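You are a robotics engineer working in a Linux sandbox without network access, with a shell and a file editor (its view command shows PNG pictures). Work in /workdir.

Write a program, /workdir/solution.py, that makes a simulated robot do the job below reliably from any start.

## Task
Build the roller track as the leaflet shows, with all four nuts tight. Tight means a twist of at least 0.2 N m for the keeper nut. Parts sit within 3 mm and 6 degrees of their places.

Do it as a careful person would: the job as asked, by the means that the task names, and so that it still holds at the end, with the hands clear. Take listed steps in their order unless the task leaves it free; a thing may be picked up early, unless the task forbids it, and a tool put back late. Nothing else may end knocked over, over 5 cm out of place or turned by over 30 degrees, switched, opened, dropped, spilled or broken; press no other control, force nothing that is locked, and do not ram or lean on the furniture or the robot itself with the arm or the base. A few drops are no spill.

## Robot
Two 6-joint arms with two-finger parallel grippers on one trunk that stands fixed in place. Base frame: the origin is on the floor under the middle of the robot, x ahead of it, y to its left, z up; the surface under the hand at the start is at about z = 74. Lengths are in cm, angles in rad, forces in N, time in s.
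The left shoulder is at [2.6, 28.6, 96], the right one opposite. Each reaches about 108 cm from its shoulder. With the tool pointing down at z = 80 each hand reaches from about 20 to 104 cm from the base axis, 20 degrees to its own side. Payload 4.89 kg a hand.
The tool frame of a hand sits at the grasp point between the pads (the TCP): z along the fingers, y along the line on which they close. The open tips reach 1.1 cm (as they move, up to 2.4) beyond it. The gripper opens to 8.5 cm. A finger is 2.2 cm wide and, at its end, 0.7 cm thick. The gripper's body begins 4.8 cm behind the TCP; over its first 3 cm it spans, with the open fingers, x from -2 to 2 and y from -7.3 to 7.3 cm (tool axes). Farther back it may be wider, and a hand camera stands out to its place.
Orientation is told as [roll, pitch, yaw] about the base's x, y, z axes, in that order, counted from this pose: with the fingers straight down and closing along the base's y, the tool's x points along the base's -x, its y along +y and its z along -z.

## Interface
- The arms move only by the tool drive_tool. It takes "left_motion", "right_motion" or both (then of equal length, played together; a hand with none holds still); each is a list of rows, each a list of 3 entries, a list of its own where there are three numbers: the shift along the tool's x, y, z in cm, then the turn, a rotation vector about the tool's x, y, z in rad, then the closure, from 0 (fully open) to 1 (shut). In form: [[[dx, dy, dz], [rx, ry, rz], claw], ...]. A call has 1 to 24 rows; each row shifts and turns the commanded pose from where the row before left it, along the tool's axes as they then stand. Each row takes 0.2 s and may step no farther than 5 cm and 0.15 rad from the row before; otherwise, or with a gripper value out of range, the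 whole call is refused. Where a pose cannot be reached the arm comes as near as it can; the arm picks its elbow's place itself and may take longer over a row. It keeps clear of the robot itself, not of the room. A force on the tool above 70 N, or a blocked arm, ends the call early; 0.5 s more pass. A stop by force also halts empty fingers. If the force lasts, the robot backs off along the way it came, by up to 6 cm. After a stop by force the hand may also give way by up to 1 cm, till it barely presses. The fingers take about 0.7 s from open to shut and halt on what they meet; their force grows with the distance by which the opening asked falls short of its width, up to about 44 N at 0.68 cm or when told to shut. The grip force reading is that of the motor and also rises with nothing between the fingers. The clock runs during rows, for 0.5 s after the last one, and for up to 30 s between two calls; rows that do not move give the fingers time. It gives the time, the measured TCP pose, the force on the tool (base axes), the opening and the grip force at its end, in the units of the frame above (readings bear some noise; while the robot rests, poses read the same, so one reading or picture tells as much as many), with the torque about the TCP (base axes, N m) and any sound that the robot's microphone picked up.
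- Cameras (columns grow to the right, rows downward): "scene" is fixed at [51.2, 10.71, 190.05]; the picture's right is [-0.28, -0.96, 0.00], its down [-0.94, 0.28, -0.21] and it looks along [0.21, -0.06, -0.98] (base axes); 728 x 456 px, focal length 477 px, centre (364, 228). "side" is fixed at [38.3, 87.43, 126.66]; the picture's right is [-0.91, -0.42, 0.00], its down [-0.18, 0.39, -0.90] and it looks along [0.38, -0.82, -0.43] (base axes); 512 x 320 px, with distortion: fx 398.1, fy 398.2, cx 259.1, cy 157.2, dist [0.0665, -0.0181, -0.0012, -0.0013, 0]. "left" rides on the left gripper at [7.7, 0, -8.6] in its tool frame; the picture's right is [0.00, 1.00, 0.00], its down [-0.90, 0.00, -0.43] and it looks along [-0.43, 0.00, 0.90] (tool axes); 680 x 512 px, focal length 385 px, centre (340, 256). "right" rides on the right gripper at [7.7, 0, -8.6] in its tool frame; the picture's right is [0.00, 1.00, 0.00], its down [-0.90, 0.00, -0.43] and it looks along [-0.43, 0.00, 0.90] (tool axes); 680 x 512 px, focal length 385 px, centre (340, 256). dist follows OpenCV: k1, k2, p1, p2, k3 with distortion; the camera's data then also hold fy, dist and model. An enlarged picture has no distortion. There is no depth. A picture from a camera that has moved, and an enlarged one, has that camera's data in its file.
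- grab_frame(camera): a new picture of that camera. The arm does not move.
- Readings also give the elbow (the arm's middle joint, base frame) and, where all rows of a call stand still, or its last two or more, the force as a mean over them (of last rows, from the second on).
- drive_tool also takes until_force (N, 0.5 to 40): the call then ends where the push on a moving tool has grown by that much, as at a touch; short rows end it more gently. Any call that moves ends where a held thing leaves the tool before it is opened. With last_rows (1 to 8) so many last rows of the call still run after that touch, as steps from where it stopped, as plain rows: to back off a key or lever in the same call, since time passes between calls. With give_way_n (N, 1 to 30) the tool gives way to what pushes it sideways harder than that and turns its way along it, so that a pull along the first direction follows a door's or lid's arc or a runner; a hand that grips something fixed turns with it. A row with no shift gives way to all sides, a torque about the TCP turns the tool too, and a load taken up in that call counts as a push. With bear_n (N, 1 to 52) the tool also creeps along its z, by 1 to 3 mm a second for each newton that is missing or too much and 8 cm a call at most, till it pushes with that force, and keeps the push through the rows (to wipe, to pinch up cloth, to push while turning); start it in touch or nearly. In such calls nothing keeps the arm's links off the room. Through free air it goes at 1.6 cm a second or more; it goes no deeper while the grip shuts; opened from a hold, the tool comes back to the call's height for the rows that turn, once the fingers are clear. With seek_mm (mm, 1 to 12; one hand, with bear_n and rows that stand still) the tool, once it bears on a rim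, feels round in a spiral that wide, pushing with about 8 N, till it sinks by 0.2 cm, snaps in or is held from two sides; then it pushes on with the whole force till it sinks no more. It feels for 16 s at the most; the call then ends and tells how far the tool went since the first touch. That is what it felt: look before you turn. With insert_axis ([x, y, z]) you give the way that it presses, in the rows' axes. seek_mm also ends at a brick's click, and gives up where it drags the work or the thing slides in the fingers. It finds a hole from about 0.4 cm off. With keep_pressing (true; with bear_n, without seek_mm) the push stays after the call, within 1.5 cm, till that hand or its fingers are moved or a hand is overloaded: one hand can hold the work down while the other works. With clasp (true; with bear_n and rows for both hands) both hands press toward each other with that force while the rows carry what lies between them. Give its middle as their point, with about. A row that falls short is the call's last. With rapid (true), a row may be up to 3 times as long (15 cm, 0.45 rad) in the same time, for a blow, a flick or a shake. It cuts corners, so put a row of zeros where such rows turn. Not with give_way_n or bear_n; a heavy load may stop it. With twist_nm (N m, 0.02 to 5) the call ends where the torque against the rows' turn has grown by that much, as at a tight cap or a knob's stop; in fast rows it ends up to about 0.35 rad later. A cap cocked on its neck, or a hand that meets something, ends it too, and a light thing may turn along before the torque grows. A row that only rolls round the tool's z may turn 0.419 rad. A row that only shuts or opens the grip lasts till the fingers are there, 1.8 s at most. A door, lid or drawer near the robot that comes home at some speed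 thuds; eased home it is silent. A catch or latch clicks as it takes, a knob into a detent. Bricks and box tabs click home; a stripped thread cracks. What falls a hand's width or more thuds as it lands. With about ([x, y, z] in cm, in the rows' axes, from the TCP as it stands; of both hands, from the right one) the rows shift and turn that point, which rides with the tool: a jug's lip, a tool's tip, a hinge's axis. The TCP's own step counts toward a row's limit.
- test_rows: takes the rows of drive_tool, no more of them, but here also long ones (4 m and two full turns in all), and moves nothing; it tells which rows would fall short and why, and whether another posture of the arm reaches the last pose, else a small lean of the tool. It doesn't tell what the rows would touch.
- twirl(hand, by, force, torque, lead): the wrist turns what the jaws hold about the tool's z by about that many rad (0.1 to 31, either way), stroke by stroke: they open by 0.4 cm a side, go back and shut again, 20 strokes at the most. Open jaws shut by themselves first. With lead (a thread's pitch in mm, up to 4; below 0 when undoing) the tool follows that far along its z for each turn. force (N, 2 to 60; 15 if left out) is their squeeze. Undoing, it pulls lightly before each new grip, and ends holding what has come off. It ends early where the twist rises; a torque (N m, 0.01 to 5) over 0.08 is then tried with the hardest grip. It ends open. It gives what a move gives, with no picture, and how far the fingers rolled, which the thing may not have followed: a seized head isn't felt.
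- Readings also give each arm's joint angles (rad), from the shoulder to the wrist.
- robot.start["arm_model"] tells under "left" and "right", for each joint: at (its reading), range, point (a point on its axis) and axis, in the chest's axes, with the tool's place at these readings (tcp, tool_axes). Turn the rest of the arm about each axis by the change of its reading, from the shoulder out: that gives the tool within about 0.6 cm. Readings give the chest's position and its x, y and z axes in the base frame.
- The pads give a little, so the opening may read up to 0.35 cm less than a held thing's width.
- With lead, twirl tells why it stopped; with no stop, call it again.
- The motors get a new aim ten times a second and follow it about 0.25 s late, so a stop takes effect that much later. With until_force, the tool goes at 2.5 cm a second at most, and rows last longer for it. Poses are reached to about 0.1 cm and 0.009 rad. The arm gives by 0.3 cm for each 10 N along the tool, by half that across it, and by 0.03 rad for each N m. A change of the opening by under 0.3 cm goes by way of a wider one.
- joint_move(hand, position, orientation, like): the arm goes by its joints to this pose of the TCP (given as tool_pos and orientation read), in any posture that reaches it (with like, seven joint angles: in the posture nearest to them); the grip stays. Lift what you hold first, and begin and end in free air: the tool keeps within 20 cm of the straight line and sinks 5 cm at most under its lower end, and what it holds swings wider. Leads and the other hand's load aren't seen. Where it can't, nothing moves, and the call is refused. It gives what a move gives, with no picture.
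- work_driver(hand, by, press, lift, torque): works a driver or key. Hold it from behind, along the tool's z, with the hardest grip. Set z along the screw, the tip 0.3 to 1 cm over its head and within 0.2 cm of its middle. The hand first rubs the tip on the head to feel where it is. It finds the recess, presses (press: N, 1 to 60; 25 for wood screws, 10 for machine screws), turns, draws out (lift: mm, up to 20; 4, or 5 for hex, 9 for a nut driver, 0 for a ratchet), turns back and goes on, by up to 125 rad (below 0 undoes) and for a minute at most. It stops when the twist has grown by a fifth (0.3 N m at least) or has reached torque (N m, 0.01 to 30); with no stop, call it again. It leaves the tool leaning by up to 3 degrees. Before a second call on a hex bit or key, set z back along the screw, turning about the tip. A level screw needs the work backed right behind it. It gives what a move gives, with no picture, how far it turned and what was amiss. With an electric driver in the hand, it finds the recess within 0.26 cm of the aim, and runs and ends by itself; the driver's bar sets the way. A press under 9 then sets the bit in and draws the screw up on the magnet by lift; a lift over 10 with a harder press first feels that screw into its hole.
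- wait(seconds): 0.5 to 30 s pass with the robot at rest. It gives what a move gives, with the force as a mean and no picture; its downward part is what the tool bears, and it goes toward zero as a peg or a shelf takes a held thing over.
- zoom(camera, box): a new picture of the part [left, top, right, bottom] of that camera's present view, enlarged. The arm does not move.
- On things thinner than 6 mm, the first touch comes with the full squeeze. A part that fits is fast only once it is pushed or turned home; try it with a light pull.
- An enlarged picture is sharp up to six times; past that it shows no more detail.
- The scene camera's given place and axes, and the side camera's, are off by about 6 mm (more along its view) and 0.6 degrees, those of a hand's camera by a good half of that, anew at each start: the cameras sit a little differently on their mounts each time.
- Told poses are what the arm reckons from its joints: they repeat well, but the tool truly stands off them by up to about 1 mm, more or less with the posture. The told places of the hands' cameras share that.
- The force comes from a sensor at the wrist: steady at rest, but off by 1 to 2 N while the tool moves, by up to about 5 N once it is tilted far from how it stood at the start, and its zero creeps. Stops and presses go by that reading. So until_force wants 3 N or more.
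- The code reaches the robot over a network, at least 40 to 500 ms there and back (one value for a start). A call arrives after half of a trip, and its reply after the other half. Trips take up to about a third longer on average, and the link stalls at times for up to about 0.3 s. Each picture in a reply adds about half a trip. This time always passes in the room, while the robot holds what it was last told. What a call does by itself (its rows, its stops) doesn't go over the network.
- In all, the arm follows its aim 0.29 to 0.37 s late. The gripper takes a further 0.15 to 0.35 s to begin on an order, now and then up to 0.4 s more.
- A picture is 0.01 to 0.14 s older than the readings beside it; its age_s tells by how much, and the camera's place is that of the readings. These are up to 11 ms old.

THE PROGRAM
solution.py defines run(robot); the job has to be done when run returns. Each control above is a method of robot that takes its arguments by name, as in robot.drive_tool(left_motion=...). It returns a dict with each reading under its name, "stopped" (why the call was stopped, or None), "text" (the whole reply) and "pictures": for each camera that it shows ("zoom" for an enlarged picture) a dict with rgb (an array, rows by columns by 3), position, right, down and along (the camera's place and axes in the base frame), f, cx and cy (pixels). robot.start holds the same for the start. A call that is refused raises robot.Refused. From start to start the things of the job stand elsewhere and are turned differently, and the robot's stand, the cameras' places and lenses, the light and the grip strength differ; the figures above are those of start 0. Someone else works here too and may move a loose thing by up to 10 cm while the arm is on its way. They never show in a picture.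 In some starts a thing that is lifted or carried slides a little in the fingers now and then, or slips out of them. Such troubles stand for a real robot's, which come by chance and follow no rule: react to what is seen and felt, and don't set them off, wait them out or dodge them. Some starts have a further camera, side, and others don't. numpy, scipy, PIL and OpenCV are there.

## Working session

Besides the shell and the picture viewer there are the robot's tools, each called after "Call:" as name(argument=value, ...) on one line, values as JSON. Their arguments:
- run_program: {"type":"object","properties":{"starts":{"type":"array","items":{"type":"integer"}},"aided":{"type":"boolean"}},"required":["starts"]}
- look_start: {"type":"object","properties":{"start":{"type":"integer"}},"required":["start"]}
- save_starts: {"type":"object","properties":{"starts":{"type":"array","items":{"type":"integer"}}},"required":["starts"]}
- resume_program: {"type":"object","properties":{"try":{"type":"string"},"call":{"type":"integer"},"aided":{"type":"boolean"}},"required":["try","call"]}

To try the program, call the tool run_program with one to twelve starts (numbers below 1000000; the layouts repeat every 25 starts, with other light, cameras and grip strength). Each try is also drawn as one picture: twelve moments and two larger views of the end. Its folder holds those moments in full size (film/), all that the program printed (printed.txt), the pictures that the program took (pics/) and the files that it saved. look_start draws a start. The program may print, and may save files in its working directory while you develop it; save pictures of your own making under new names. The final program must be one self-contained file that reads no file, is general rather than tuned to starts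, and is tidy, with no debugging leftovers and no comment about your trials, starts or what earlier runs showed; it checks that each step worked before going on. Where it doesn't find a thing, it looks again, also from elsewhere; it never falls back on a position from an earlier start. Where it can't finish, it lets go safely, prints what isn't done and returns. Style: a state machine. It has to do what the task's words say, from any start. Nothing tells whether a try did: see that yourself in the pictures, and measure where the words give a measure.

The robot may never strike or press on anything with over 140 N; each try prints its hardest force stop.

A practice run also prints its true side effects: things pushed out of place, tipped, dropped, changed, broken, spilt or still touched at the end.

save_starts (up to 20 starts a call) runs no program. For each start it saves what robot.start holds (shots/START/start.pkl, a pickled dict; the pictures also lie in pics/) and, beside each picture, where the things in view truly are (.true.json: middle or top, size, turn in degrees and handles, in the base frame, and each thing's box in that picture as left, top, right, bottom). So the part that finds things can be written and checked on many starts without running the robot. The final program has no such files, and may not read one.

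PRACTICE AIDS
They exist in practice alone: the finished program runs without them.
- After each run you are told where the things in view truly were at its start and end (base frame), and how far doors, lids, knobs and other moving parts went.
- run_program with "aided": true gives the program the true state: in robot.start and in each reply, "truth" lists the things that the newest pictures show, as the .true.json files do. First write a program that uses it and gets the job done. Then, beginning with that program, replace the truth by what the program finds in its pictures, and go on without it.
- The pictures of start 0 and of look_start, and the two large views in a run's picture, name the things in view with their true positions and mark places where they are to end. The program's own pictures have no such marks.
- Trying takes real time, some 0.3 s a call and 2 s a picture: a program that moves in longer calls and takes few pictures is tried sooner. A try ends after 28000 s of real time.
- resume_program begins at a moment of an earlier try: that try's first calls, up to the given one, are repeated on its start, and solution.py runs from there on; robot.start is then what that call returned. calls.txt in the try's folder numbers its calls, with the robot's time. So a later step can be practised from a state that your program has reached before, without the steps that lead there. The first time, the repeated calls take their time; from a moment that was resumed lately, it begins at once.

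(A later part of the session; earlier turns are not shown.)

Call:
run_program(starts=[100,101,102,104,105,107,108,111,112,116], aided=true)

```text
start 100: the program ran to its end; ended at 833 s after 334 calls; force stops 0; side effects: rt shell5 on the floor; picture: runs/015_start100/film.png
truly, at the start (base frame, cm): bearing block middle [83.3, -38.3, 75.1], turned -164.0 degrees; bearing block middle [69.1, -29.4, 75.1], turned -44.0 degrees; bearing block middle [89.8, -23.5, 75.1], turned -9.0 degrees; bearing block middle [70.7, -38.3, 75.1], turned -17.0 degrees; bearing block middle [77.9, -46.4, 75.1], turned 50.0 degrees; bearing block middle [89.2, -36.6, 75.1], turned 63.0 degrees; track roller middle [73.1, 14.2, 75.9], turned 168.0 degrees; track roller middle [86.5, 32.9, 76.7], turned -90.0 degrees; track roller middle [84.5, 44.6, 75.9], turned -107.0 degrees; keeper bar middle [66.7, -7.4, 74.5], turned -62.0 degrees; guide roller middle [70.6, 26.2, 76.0], turned 70.0 degrees; keeper bar middle [97.4, -8.0, 74.5], turned -99.0 degrees; guide roller middle [62.6, 13.7, 76.0], turned 169.0 degrees; length stop middle [75.6, -29.2, 77.7], turned -175.0 degrees; keeper nut middle [80.3, -28.7, 74.8], turned -48.0 degrees; keeper nut middle [84.4, -23.2, 74.8], turned 75.0 degrees
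truly, at the end (base frame, cm): bearing block middle [91.4, -7.5, 77.9], turned -90.0 degrees; bearing block middle [91.4, 7.5, 77.9], turned -90.0 degrees; bearing block middle [91.4, 0.0, 77.9], turned -90.0 degrees; bearing block middle [78.6, 7.5, 77.9], turned -90.0 degrees; bearing block middle [78.6, -7.5, 77.9], turned 91.0 degrees; bearing block middle [24.4, 32.5, 0.8], turned -109.0 degrees; track roller middle [73.1, 14.2, 75.9], turned 168.0 degrees; track roller middle [86.5, 32.9, 76.7], turned -90.0 degrees; track roller middle [84.5, 44.6, 75.9], turned -107.0 degrees; keeper bar middle [66.7, -7.4, 74.5], turned -62.0 degrees; guide roller middle [70.6, 26.2, 76.0], turned 70.0 degrees; keeper bar middle [97.4, -8.0, 74.5], turned -99.0 degrees; guide roller middle [62.6, 13.7, 76.0], turned 169.0 degrees; length stop middle [75.6, -29.2, 77.7], turned -175.0 degrees; keeper nut middle [80.3, -28.7, 74.8], turned -48.0 degrees; keeper nut middle [84.4, -23.2, 74.8], turned 75.0 degrees
solution.py:1199: RuntimeWarning: overflow encountered in multiply
  return np.clip((inside - outside) * 27 / sight.f, -0.6, 1) * (1 - sight.cover(sight.blockers + bars, 3))
Not done: 1 of the bearing blocks not in place.
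Not done: 3 of the track rollers not in place.
Not done: 2 of the keeper bars not in place.
Not done: 4 of the keeper nuts not in place.
Not done: 2 of the guide rollers not in place.
Not done: 1 of the length stops not in place.
265 bearing block: the fingers missed it; 328 bearing block: not where it was; 574 bearing block: not where it was | slips 2
clock 832.5 calls 334 placed 5

start 101: the program ran to its end; ended at 1373 s after 618 calls; force stops 0; side effects: none; picture: runs/015_start101/film.png
truly, at the start (base frame, cm): bearing block middle [84.1, -39.8, 75.1], turned 131.0 degrees; bearing block middle [100.6, -17.0, 75.1], turned -163.0 degrees; bearing block middle [80.1, -32.2, 75.1], turned -114.0 degrees; bearing block middle [65.1, -29.3, 75.1], turned -23.0 degrees; bearing block middle [77.3, -54.7, 75.1], turned -83.0 degrees; bearing block middle [93.4, -39.4, 75.1], turned 16.0 degrees; track roller middle [82.9, 24.3, 76.7], turned -74.0 degrees; track roller middle [98.9, 8.4, 75.9], turned -12.0 degrees; track roller middle [72.7, 19.1, 75.9], turned -79.0 degrees; keeper bar middle [62.8, -10.7, 74.5], turned -90.0 degrees; guide roller middle [67.6, 21.7, 76.0], turned 122.0 degrees; keeper bar middle [69.6, -3.6, 74.5], turned -97.0 degrees; guide roller middle [82.7, 46.1, 76.0], turned -148.0 degrees; length stop middle [74.7, -34.6, 77.7], turned -179.0 degrees; keeper nut middle [73.3, -41.7, 74.8], turned -2.0 degrees; keeper nut middle [68.4, -45.1, 74.8], turned 126.0 degrees
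truly, at the end (base frame, cm): bearing block middle [78.6, -12.5, 77.9], turned 90.0 degrees; bearing block middle [78.6, 2.5, 77.9], turned -90.0 degrees; bearing block middle [91.4, -12.5, 77.9], turned 90.0 degrees; bearing block middle [78.6, -5.0, 77.9], turned 90.0 degrees; bearing block middle [91.4, -5.0, 77.9], turned -90.0 degrees; bearing block middle [91.4, 2.5, 77.9], turned 90.0 degrees; track roller middle [85.1, -5.1, 78.4], turned -90.0 degrees; track roller middle [85.0, 2.5, 78.4], turned 90.0 degrees; track roller middle [85.0, -12.5, 78.4], turned 90.0 degrees; keeper bar middle [62.8, -9.9, 74.5], turned -90.0 degrees; guide roller middle [67.6, 21.7, 76.0], turned 122.0 degrees; keeper bar middle [69.6, -3.8, 74.5], turned -97.0 degrees; guide roller middle [82.7, 46.1, 76.0], turned -148.0 degrees; length stop middle [74.7, -34.6, 77.7], turned -179.0 degrees; keeper nut middle [73.3, -41.7, 74.8], turned -2.0 degrees; keeper nut middle [68.4, -45.1, 74.8], turned 126.0 degrees
solution.py:1199: RuntimeWarning: overflow encountered in multiply
  return np.clip((inside - outside) * 27 / sight.f, -0.6, 1) * (1 - sight.cover(sight.blockers + bars, 3))
Not done: 2 of the keeper bars not in place.
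Not done: 4 of the keeper nuts not in place.
Not done: 2 of the guide rollers not in place.
Not done: 1 of the length stops not in place.
 | slips 10
clock 1372.7 calls 618 placed 9

start 102: the program ran to its end; ended at 989 s after 433 calls; force stops 0; side effects: none; picture: runs/015_start102/film.png
truly, at the start (base frame, cm): bearing block middle [69.4, -45.3, 75.1], turned 145.0 degrees; bearing block middle [88.2, -37.3, 75.1], turned 82.0 degrees; bearing block middle [87.0, -27.5, 75.1], turned 73.0 degrees; bearing block middle [79.2, -47.7, 75.1], turned 75.0 degrees; bearing block middle [107.5, -26.3, 75.1], turned 35.0 degrees; bearing block middle [69.8, -28.6, 75.1], turned -84.0 degrees; track roller middle [69.8, 26.1, 75.9], turned -74.0 degrees; track roller middle [86.5, 32.9, 76.7], turned -90.0 degrees; track roller middle [87.5, 44.8, 76.1], turned 94.0 degrees; keeper bar middle [66.8, 3.5, 74.5], turned -88.0 degrees; guide roller middle [61.7, -4.4, 76.0], turned 89.0 degrees; keeper bar middle [73.9, 6.7, 74.5], turned 90.0 degrees; guide roller middle [95.2, 23.2, 76.0], turned 121.0 degrees; length stop middle [100.5, -8.6, 77.7], turned 7.0 degrees; keeper nut middle [99.8, -34.4, 74.8], turned 118.0 degrees; keeper nut middle [100.9, -23.4, 74.8], turned 9.0 degrees
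truly, at the end (base frame, cm): bearing block middle [91.4, -7.5, 77.9], turned -90.0 degrees; bearing block middle [91.4, 0.0, 77.9], turned 90.0 degrees; bearing block middle [78.6, 0.0, 77.9], turned -90.0 degrees; bearing block middle [78.6, -7.5, 77.9], turned -90.0 degrees; bearing block middle [78.6, 7.5, 77.9], turned 90.0 degrees; bearing block middle [91.4, 7.5, 77.9], turned -90.0 degrees; track roller middle [85.0, -7.5, 78.4], turned -90.0 degrees; track roller middle [85.0, 0.1, 78.4], turned 90.0 degrees; track roller middle [85.0, 7.5, 78.4], turned -90.0 degrees; keeper bar middle [66.8, 3.5, 74.5], turned -88.0 degrees; guide roller middle [61.7, -4.4, 76.0], turned 89.0 degrees; keeper bar middle [73.9, 6.7, 74.5], turned 90.0 degrees; guide roller middle [95.2, 23.2, 76.0], turned 121.0 degrees; length stop middle [100.5, -8.6, 77.7], turned 7.0 degrees; keeper nut middle [99.8, -34.4, 74.8], turned 118.0 degrees; keeper nut middle [100.9, -23.4, 74.8], turned 9.0 degrees
Not done: 2 of the keeper bars not in place.
Not done: 4 of the keeper nuts not in place.
Not done: 2 of the guide rollers not in place.
Not done: 1 of the length stops not in place.
143 bearing block: the fingers missed it | slips 6
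clock 989.2 calls 433 placed 9

start 104: the program ran to its end; ended at 969 s after 478 calls; force stops 0; side effects: none; picture: runs/015_start104/film.png
truly, at the start (base frame, cm): bearing block middle [38.1, -62.6, 75.1], turned 23.0 degrees; bearing block middle [52.6, -83.6, 75.1], turned 28.0 degrees; bearing block middle [46.7, -79.1, 75.1], turned 26.0 degrees; bearing block middle [31.6, -82.4, 75.1], turned -15.0 degrees; bearing block middle [41.1, -67.9, 75.1], turned -34.0 degrees; bearing block middle [33.7, -74.6, 75.1], turned -92.0 degrees; track roller middle [93.9, -42.9, 75.9], turned 50.0 degrees; track roller middle [102.0, -33.5, 75.9], turned -68.0 degrees; track roller middle [84.5, -16.8, 75.9], turned -87.0 degrees; keeper bar middle [50.9, -43.4, 74.5], turned -132.0 degrees; guide roller middle [66.1, -29.4, 76.0], turned 99.0 degrees; keeper bar middle [57.5, -45.4, 74.5], turned -137.0 degrees; guide roller middle [70.8, -24.0, 76.0], turned -147.0 degrees; length stop middle [46.2, -65.1, 77.7], turned -100.0 degrees; keeper nut middle [38.8, -55.2, 74.8], turned -180.0 degrees; keeper nut middle [30.8, -70.4, 74.8], turned -154.0 degrees
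truly, at the end (base frame, cm): bearing block middle [62.7, -48.5, 77.9], turned 45.0 degrees; bearing block middle [66.4, -62.8, 77.9], turned -135.0 degrees; bearing block middle [57.4, -53.8, 77.9], turned 45.0 degrees; bearing block middle [68.0, -43.1, 77.9], turned 45.0 degrees; bearing block middle [77.1, -52.2, 77.9], turned 45.0 degrees; bearing block middle [71.7, -57.5, 77.9], turned 44.0 degrees; track roller middle [61.9, -58.4, 78.4], turned 45.0 degrees; track roller middle [72.6, -47.7, 78.4], turned -135.0 degrees; track roller middle [67.3, -53.0, 78.4], turned -135.0 degrees; keeper bar middle [50.8, -43.7, 74.5], turned -133.0 degrees; guide roller middle [66.1, -29.4, 76.0], turned 99.0 degrees; keeper bar middle [57.4, -45.4, 74.5], turned -137.0 degrees; guide roller middle [70.8, -24.0, 76.0], turned -147.0 degrees; length stop middle [46.2, -65.1, 77.7], turned -100.0 degrees; keeper nut middle [38.8, -55.2, 74.8], turned -180.0 degrees; keeper nut middle [30.8, -70.4, 74.8], turned -154.0 degrees
solution.py:1199: RuntimeWarning: overflow encountered in multiply
  return np.clip((inside - outside) * 27 / sight.f, -0.6, 1) * (1 - sight.cover(sight.blockers + bars, 3))
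Not done: 2 of the keeper bars not in place.
Not done: 4 of the keeper nuts not in place.
Not done: 2 of the guide rollers not in place.
Not done: 1 of the length stops not in place.
543 bearing block: not where it was | slips 5
clock 969.0 calls 478 placed 9

start 105: the program ran to its end; ended at 790 s after 347 calls; force stops 0; side effects: none; picture: runs/015_start105/film.png
truly, at the start (base frame, cm): bearing block middle [104.8, -35.4, 75.1], turned -138.0 degrees; bearing block middle [81.5, -36.9, 75.1], turned -91.0 degrees; bearing block middle [91.9, -34.3, 75.1], turned -47.0 degrees; bearing block middle [95.3, -15.6, 75.1], turned 84.0 degrees; bearing block middle [74.0, -26.2, 75.1], turned 118.0 degrees; bearing block middle [68.2, -45.0, 75.1], turned -138.0 degrees; track roller middle [86.0, 22.2, 76.6], turned -26.0 degrees; track roller middle [86.5, 32.9, 76.7], turned -90.0 degrees; track roller middle [68.7, 45.2, 75.9], turned -132.0 degrees; keeper bar middle [65.4, 19.3, 74.5], turned 86.0 degrees; guide roller middle [102.8, 37.1, 76.0], turned 37.0 degrees; keeper bar middle [70.6, -5.2, 74.5], turned -91.0 degrees; guide roller middle [93.0, 45.5, 76.0], turned -10.0 degrees; length stop middle [91.6, -41.7, 77.7], turned -20.0 degrees; keeper nut middle [65.6, -37.7, 74.8], turned 86.0 degrees; keeper nut middle [96.6, -21.8, 74.8], turned 116.0 degrees
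truly, at the end (base frame, cm): bearing block middle [78.6, 0.0, 77.9], turned -90.0 degrees; bearing block middle [91.4, -7.5, 77.9], turned -90.0 degrees; bearing block middle [78.6, 7.5, 77.9], turned -91.0 degrees; bearing block middle [91.4, 0.0, 77.9], turned 90.0 degrees; bearing block middle [91.4, 7.5, 77.9], turned 90.0 degrees; bearing block middle [78.6, -7.5, 77.9], turned -90.0 degrees; track roller middle [84.9, -7.6, 78.4], turned -90.0 degrees; track roller middle [85.1, 0.0, 78.4], turned -90.0 degrees; track roller middle [85.1, 7.5, 78.4], turned 90.0 degrees; keeper bar middle [65.4, 19.3, 74.5], turned 86.0 degrees; guide roller middle [102.8, 37.1, 76.0], turned 37.0 degrees; keeper bar middle [70.6, -5.2, 74.5], turned -91.0 degrees; guide roller middle [93.0, 45.5, 76.0], turned -10.0 degrees; length stop middle [91.6, -41.7, 77.7], turned -20.0 degrees; keeper nut middle [65.6, -37.7, 74.8], turned 86.0 degrees; keeper nut middle [96.6, -21.8, 74.8], turned 116.0 degrees
solution.py:1199: RuntimeWarning: overflow encountered in multiply
  return np.clip((inside - outside) * 27 / sight.f, -0.6, 1) * (1 - sight.cover(sight.blockers + bars, 3))
Not done: 2 of the keeper bars not in place.
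Not done: 4 of the keeper nuts not in place.
Not done: 2 of the guide rollers not in place.
Not done: 1 of the length stops not in place.
 | slips 3
clock 790.1 calls 347 placed 9

start 107: the program ran to its end; ended at 4113 s after 1582 calls; force stops 0; side effects: rt shell5 on the floor; picture: runs/015_start107/film.png
truly, at the start (base frame, cm): bearing block middle [77.5, -45.1, 75.1], turned 158.0 degrees; bearing block middle [75.3, -36.7, 75.1], turned 151.0 degrees; bearing block middle [67.3, -20.7, 75.1], turned 57.0 degrees; bearing block middle [97.2, -6.3, 75.1], turned -173.0 degrees; bearing block middle [100.3, -20.3, 75.1], turned 110.0 degrees; bearing block middle [61.5, -19.1, 75.1], turned -175.0 degrees; track roller middle [74.6, 19.9, 75.9], turned -172.0 degrees; track roller middle [86.7, 27.4, 76.2], turned -5.0 degrees; track roller middle [71.7, 31.5, 75.9], turned 83.0 degrees; keeper bar middle [64.9, 6.1, 74.5], turned -86.0 degrees; guide roller middle [107.2, 20.2, 76.0], turned 124.0 degrees; keeper bar middle [71.4, -3.0, 74.5], turned 80.0 degrees; guide roller middle [66.7, 46.5, 76.0], turned -47.0 degrees; length stop middle [85.6, -24.0, 77.7], turned 66.0 degrees; keeper nut middle [77.2, -32.2, 74.8], turned -1.0 degrees; keeper nut middle [99.6, -13.2, 74.8], turned 162.0 degrees
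truly, at the end (base frame, cm): bearing block middle [63.3, -5.8, 75.3], turned -176.0 degrees; bearing block middle [91.4, -7.5, 77.9], turned 91.0 degrees; bearing block middle [91.4, 7.5, 77.9], turned 90.0 degrees; bearing block middle [78.6, 7.5, 77.9], turned -90.0 degrees; bearing block middle [91.4, 0.0, 77.9], turned 90.0 degrees; bearing block middle [22.9, -16.7, 1.3], turned 80.0 degrees; track roller middle [74.6, 19.9, 75.9], turned -172.0 degrees; track roller middle [86.7, 27.4, 76.2], turned -5.0 degrees; track roller middle [71.7, 31.5, 75.9], turned 83.0 degrees; keeper bar middle [64.9, 6.1, 74.5], turned -86.0 degrees; guide roller middle [107.2, 20.2, 76.0], turned 124.0 degrees; keeper bar middle [71.4, -3.0, 74.5], turned 80.0 degrees; guide roller middle [66.7, 46.5, 76.0], turned -47.0 degrees; length stop middle [85.6, -24.0, 77.7], turned 66.0 degrees; keeper nut middle [77.2, -32.2, 74.8], turned -1.0 degrees; keeper nut middle [99.6, -13.2, 74.8], turned 162.0 degrees
solution.py:1199: RuntimeWarning: overflow encountered in multiply
  return np.clip((inside - outside) * 27 / sight.f, -0.6, 1) * (1 - sight.cover(sight.blockers + bars, 3))
Not done: 2 of the bearing blocks not in place.
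Not done: 3 of the track rollers not in place.
Not done: 2 of the keeper bars not in place.
Not done: 4 of the keeper nuts not in place.
Not done: 2 of the guide rollers not in place.
Not done: 1 of the length stops not in place.
609 bearing block: not where it was put; 770 bearing block: something is in the fingers' way; 1047 bearing block: not where it was; 1138 bearing block: something is in the fingers' way; 1260 bearing block: not where it was; 1338 bearing block: something is in the fingers' way; 1425 bearing block: not where it was; 1590 bearing b | slips 3
clock 4113.3 calls 1582 placed 4

start 108: the program ran to its end; ended at 993 s after 394 calls; force stops 0; side effects: none; picture: runs/015_start108/film.png
truly, at the start (base frame, cm): bearing block middle [70.0, -61.6, 75.1], turned -2.0 degrees; bearing block middle [72.0, -44.7, 75.1], turned -7.0 degrees; bearing block middle [105.9, -39.8, 75.1], turned 175.0 degrees; bearing block middle [80.9, -53.8, 75.1], turned 166.0 degrees; bearing block middle [66.3, -68.6, 75.1], turned -26.0 degrees; bearing block middle [81.7, -46.7, 75.1], turned -111.0 degrees; track roller middle [69.6, 17.6, 75.9], turned -85.0 degrees; track roller middle [70.1, 4.4, 75.9], turned 110.0 degrees; track roller middle [76.2, 32.5, 75.9], turned -159.0 degrees; keeper bar middle [63.5, -19.1, 74.5], turned -85.0 degrees; guide roller middle [93.8, 8.9, 76.0], turned -28.0 degrees; keeper bar middle [71.0, -17.9, 74.5], turned -97.0 degrees; guide roller middle [87.8, 0.9, 76.0], turned -22.0 degrees; length stop middle [86.6, -62.7, 77.7], turned 35.0 degrees; keeper nut middle [91.5, -56.7, 74.8], turned -110.0 degrees; keeper nut middle [89.5, -71.5, 74.8], turned -180.0 degrees
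truly, at the end (base frame, cm): bearing block middle [91.4, -27.5, 77.9], turned 90.0 degrees; bearing block middle [91.4, -20.0, 77.9], turned 89.0 degrees; bearing block middle [78.6, -20.0, 77.9], turned -90.0 degrees; bearing block middle [78.6, -12.5, 77.9], turned -91.0 degrees; bearing block middle [78.6, -27.5, 77.9], turned 90.0 degrees; bearing block middle [91.4, -12.5, 77.9], turned -90.0 degrees; track roller middle [85.0, -12.5, 78.4], turned -90.0 degrees; track roller middle [85.0, -27.5, 78.4], turned -90.0 degrees; track roller middle [85.0, -20.0, 78.4], turned 90.0 degrees; keeper bar middle [63.5, -19.1, 74.5], turned -85.0 degrees; guide roller middle [93.8, 8.9, 76.0], turned -28.0 degrees; keeper bar middle [71.0, -17.9, 74.5], turned -97.0 degrees; guide roller middle [87.8, 0.9, 76.0], turned -22.0 degrees; length stop middle [86.6, -62.7, 77.7], turned 35.0 degrees; keeper nut middle [91.5, -56.7, 74.8], turned -110.0 degrees; keeper nut middle [89.5, -71.5, 74.8], turned -180.0 degrees
solution.py:1199: RuntimeWarning: overflow encountered in multiply
  return np.clip((inside - outside) * 27 / sight.f, -0.6, 1) * (1 - sight.cover(sight.blockers + bars, 3))
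Not done: 2 of the keeper bars not in place.
Not done: 4 of the keeper nuts not in place.
Not done: 2 of the guide rollers not in place.
Not done: 1 of the length stops not in place.
 | slips 6
clock 992.8 calls 394 placed 9

start 111: the program ran to its end; ended at 2195 s after 888 calls; force stops 0; side effects: none; picture: runs/015_start111/film.png
truly, at the start (base frame, cm): bearing block middle [68.9, -32.4, 75.1], turned 31.0 degrees; bearing block middle [83.7, -28.3, 75.1], turned -109.0 degrees; bearing block middle [66.8, -44.6, 75.1], turned 170.0 degrees; bearing block middle [88.2, -44.9, 75.1], turned -120.0 degrees; bearing block middle [98.7, -16.0, 75.1], turned 153.0 degrees; bearing block middle [70.7, -17.5, 75.1], turned 170.0 degrees; track roller middle [70.5, 45.2, 75.9], turned -43.0 degrees; track roller middle [86.5, 13.5, 76.9], turned 19.0 degrees; track roller middle [94.4, 46.9, 75.9], turned -71.0 degrees; keeper bar middle [66.0, 4.6, 74.5], turned 105.0 degrees; guide roller middle [106.8, 34.3, 76.0], turned -79.0 degrees; keeper bar middle [73.3, 16.7, 74.5], turned -88.0 degrees; guide roller middle [75.9, 34.3, 76.0], turned -106.0 degrees; length stop middle [93.0, -22.1, 77.7], turned 68.0 degrees; keeper nut middle [102.5, -34.5, 74.8], turned -4.0 degrees; keeper nut middle [75.7, -28.4, 74.8], turned -14.0 degrees
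truly, at the end (base frame, cm): bearing block middle [91.4, -7.5, 77.9], turned 90.0 degrees; bearing block middle [71.5, -1.8, 75.1], turned -146.0 degrees; bearing block middle [78.6, 7.5, 77.9], turned -89.0 degrees; bearing block middle [91.4, 0.0, 77.9], turned -90.0 degrees; bearing block middle [78.6, -7.5, 77.9], turned -90.0 degrees; bearing block middle [91.4, 7.5, 77.9], turned 90.0 degrees; track roller middle [70.5, 45.2, 75.9], turned -43.0 degrees; track roller middle [86.5, 13.5, 76.9], turned 19.0 degrees; track roller middle [94.4, 46.9, 75.9], turned -71.0 degrees; keeper bar middle [66.1, 4.5, 74.5], turned 105.0 degrees; guide roller middle [106.8, 34.3, 76.0], turned -79.0 degrees; keeper bar middle [73.3, 16.7, 74.5], turned -88.0 degrees; guide roller middle [75.9, 34.3, 76.0], turned -106.0 degrees; length stop middle [93.0, -22.1, 77.7], turned 68.0 degrees; keeper nut middle [102.5, -34.5, 74.8], turned -4.0 degrees; keeper nut middle [75.7, -28.4, 74.8], turned -14.0 degrees
Not done: 1 of the bearing blocks not in place.
Not done: 3 of the track rollers not in place.
Not done: 2 of the keeper bars not in place.
Not done: 4 of the keeper nuts not in place.
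Not done: 2 of the guide rollers not in place.
Not done: 1 of the length stops not in place.
244 bearing block: the fingers missed it; 413 bearing block: to be taken afresh; 512 bearing block: something is in the fingers' way; 692 bearing block: not where it was; 1118 bearing block: not in its place; 1293 bearing block: something is in the fingers' way; 1318 bearing block: something is in the fingers' way; 1353 bearing  | slips 3
clock 2195.1 calls 888 placed 5

start 112: the program ran to its end; ended at 663 s after 317 calls; force stops 0; side effects: none; picture: runs/015_start112/film.png
truly, at the start (base frame, cm): bearing block middle [98.6, 2.0, 75.1], turned -117.0 degrees; bearing block middle [80.8, -42.1, 75.1], turned 32.0 degrees; bearing block middle [88.4, -23.0, 75.1], turned -104.0 degrees; bearing block middle [74.7, -46.4, 75.1], turned 30.0 degrees; bearing block middle [99.5, -36.8, 75.1], turned 70.0 degrees; bearing block middle [72.3, -39.3, 75.1], turned 150.0 degrees; track roller middle [72.6, 15.5, 76.4], turned -83.0 degrees; track roller middle [73.7, 33.8, 75.9], turned 166.0 degrees; track roller middle [85.4, 16.1, 76.9], turned -14.0 degrees; keeper bar middle [64.7, -5.3, 74.5], turned 81.0 degrees; guide roller middle [66.3, 33.5, 76.0], turned -145.0 degrees; keeper bar middle [71.5, 0.0, 74.5], turned -90.0 degrees; guide roller middle [65.8, 25.4, 76.0], turned 57.0 degrees; length stop middle [82.5, -23.6, 77.7], turned -143.0 degrees; keeper nut middle [89.6, -47.7, 74.8], turned -113.0 degrees; keeper nut middle [77.5, -29.1, 74.8], turned 143.0 degrees
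truly, at the end (base frame, cm): bearing block middle [78.6, 0.0, 77.9], turned -90.0 degrees; bearing block middle [91.4, 0.0, 77.9], turned 90.0 degrees; bearing block middle [91.4, -7.5, 77.9], turned -90.0 degrees; bearing block middle [78.6, -7.5, 77.9], turned 90.0 degrees; bearing block middle [91.4, 7.5, 77.9], turned 90.0 degrees; bearing block middle [78.6, 7.5, 77.9], turned 90.0 degrees; track roller middle [85.0, -7.5, 78.4], turned -90.0 degrees; track roller middle [85.1, 0.0, 78.4], turned 90.0 degrees; track roller middle [84.9, 7.5, 78.4], turned -90.0 degrees; keeper bar middle [64.7, -5.3, 74.5], turned 81.0 degrees; guide roller middle [66.3, 33.5, 76.0], turned -145.0 degrees; keeper bar middle [71.5, 0.0, 74.5], turned -90.0 degrees; guide roller middle [65.8, 25.4, 76.0], turned 57.0 degrees; length stop middle [82.5, -23.6, 77.7], turned -143.0 degrees; keeper nut middle [89.6, -47.7, 74.8], turned -113.0 degrees; keeper nut middle [77.5, -29.1, 74.8], turned 143.0 degrees
solution.py:1199: RuntimeWarning: overflow encountered in multiply
  return np.clip((inside - outside) * 27 / sight.f, -0.6, 1) * (1 - sight.cover(sight.blockers + bars, 3))
Not done: 2 of the keeper bars not in place.
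Not done: 4 of the keeper nuts not in place.
Not done: 2 of the guide rollers not in place.
Not done: 1 of the length stops not in place.
 | slips 2
clock 662.5 calls 317 placed 9

start 116: the program ran to its end; ended at 882 s after 402 calls; force stops 0; side effects: none; picture: runs/015_start116/film.png
truly, at the start (base frame, cm): bearing block middle [107.4, -34.4, 75.1], turned -60.0 degrees; bearing block middle [87.9, -24.8, 75.1], turned 103.0 degrees; bearing block middle [65.6, -36.1, 75.1], turned 124.0 degrees; bearing block middle [104.6, -25.8, 75.1], turned -148.0 degrees; bearing block middle [74.3, -33.3, 75.1], turned -6.0 degrees; bearing block middle [96.5, -4.0, 75.1], turned 11.0 degrees; track roller middle [75.3, 18.7, 75.9], turned 179.0 degrees; track roller middle [86.9, 49.8, 75.9], turned -124.0 degrees; track roller middle [86.5, 40.4, 76.7], turned -90.0 degrees; keeper bar middle [63.4, 6.4, 74.5], turned -92.0 degrees; guide roller middle [66.2, 30.1, 76.0], turned 164.0 degrees; keeper bar middle [72.1, 1.8, 74.5], turned -88.0 degrees; guide roller middle [69.2, 37.5, 76.0], turned -47.0 degrees; length stop middle [96.8, -13.3, 77.7], turned 12.0 degrees; keeper nut middle [87.1, -31.7, 74.8], turned 64.0 degrees; keeper nut middle [90.0, -47.0, 74.8], turned 101.0 degrees
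truly, at the end (base frame, cm): bearing block middle [78.6, -7.5, 77.9], turned -90.0 degrees; bearing block middle [91.4, 7.5, 77.9], turned 90.0 degrees; bearing block middle [91.4, -7.5, 77.9], turned 90.0 degrees; bearing block middle [78.6, 0.0, 77.9], turned -90.0 degrees; bearing block middle [91.4, 0.0, 77.9], turned -90.0 degrees; bearing block middle [78.6, 7.5, 77.9], turned 90.0 degrees; track roller middle [85.0, 7.5, 78.4], turned -90.0 degrees; track roller middle [85.1, 0.0, 78.4], turned -90.0 degrees; track roller middle [85.0, -7.5, 78.4], turned -90.0 degrees; keeper bar middle [63.4, 6.4, 74.5], turned -92.0 degrees; guide roller middle [66.2, 30.1, 76.0], turned 164.0 degrees; keeper bar middle [72.0, 1.8, 74.5], turned -88.0 degrees; guide roller middle [69.2, 37.5, 76.0], turned -47.0 degrees; length stop middle [67.0, -14.9, 77.7], turned -135.0 degrees; keeper nut middle [87.1, -31.7, 74.8], turned 64.0 degrees; keeper nut middle [90.0, -47.0, 74.8], turned 101.0 degrees
solution.py:1199: RuntimeWarning: overflow encountered in multiply
  return np.clip((inside - outside) * 27 / sight.f, -0.6, 1) * (1 - sight.cover(sight.blockers + bars, 3))
Not done: 2 of the keeper bars not in place.
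Not done: 4 of the keeper nuts not in place.
Not done: 2 of the guide rollers not in place.
Not done: 1 of the length stops not in place.
 | slips 5
clock 882.2 calls 402 placed 9
```

```bash
cd /workdir; ls; ls runs | tail -30; wc -l src/*.py dev/*.py; cat build.sh
```

```text
build.sh
dev
pics
runs
shots
solution.py
src
start0
010_start56
010_start57
010_start64
010_start67
010_start69
011_start58
011_start61
011_start75
011_start77
011_start79
011_start82
011_start89
011_start92
011_start93
011_start94
012_start2
012_start4
013_start75
013_start92
014_start75
015_start100
015_start101
015_start102
015_start104
015_start105
015_start107
015_start108
015_start111
015_start112
015_start116
   192 src/a_geom.py
   203 src/b_models.py
   210 src/c_sight.py
   115 src/d_find.py
   145 src/e_arm.py
   200 src/f_world.py
   291 src/g_spot.py
   303 src/h_plan.py
   456 src/i_job.py
   100 dev/ba.py
    24 dev/ba2.py
    35 dev/ba3.py
    44 dev/ba4.py
    28 dev/bars.py
    47 dev/base.py
    18 dev/chk.py
    74 dev/core.py
    23 dev/d1.py
    24 dev/d2.py
    25 dev/d3.py
    24 dev/d4.py
    45 dev/d5.py
    66 dev/dims.py
    30 dev/drop.py
    67 dev/dry.py
    20 dev/e1.py
    33 dev/e2.py
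    34 dev/e3.py
    47 dev/e4.py
    13 dev/ins.py
    77 dev/lib.py
    16 dev/montage.py
     7 dev/p1.py
    19 dev/p2.py
     7 dev/pk.py
    22 dev/pv.py
    14 dev/reg.py
    22 dev/rl.py
     8 dev/s1.py
    14 dev/s10.py
    27 dev/s2.py
    29 dev/s3.py
    13 dev/s4.py
    11 dev/s5.py
    15 dev/s6.py
    16 dev/s7.py
    17 dev/s8.py
     7 dev/s9.py
    25 dev/t1.py
    20 dev/t10.py
    17 dev/t11.py
    11 dev/t12.py
    16 dev/t13.py
    12 dev/t2.py
    20 dev/t3.py
    11 dev/t4.py
    17 dev/t5.py
    17 dev/t6.py
     8 dev/t7.py
    14 dev/t8.py
    19 dev/t9.py
   110 dev/trace.py
    37 dev/tri.py
    13 dev/u1.py
    37 dev/u2.py
    19 dev/u3.py
    12 dev/u4.py
    28 dev/u5.py
    14 dev/v1.py
    13 dev/v2.py
    10 dev/v3.py
     8 dev/v4.py
    14 dev/v5.py
    10 dev/w1.py
     8 dev/w2.py
    12 dev/w3.py
    10 dev/w4.py
     7 dev/w5.py
     5 dev/w6.py
     7 dev/w7.py
     5 dev/w8.py
     7 dev/w9.py
    26 dev/x1.py
    23 dev/x2.py
  3919 total
#!/bin/bash
# build.sh [final | extra python line...]
cd /workdir
if [ "$1" = final ]; then cat src/*.py > solution.py; else cat src/*.py dev/trace.py > solution.py; for l in "$@"; do echo "$l" >> solution.py; done; fi
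python -c "import ast;ast.parse(open('solution.py').read())" && wc -l solution.py
```

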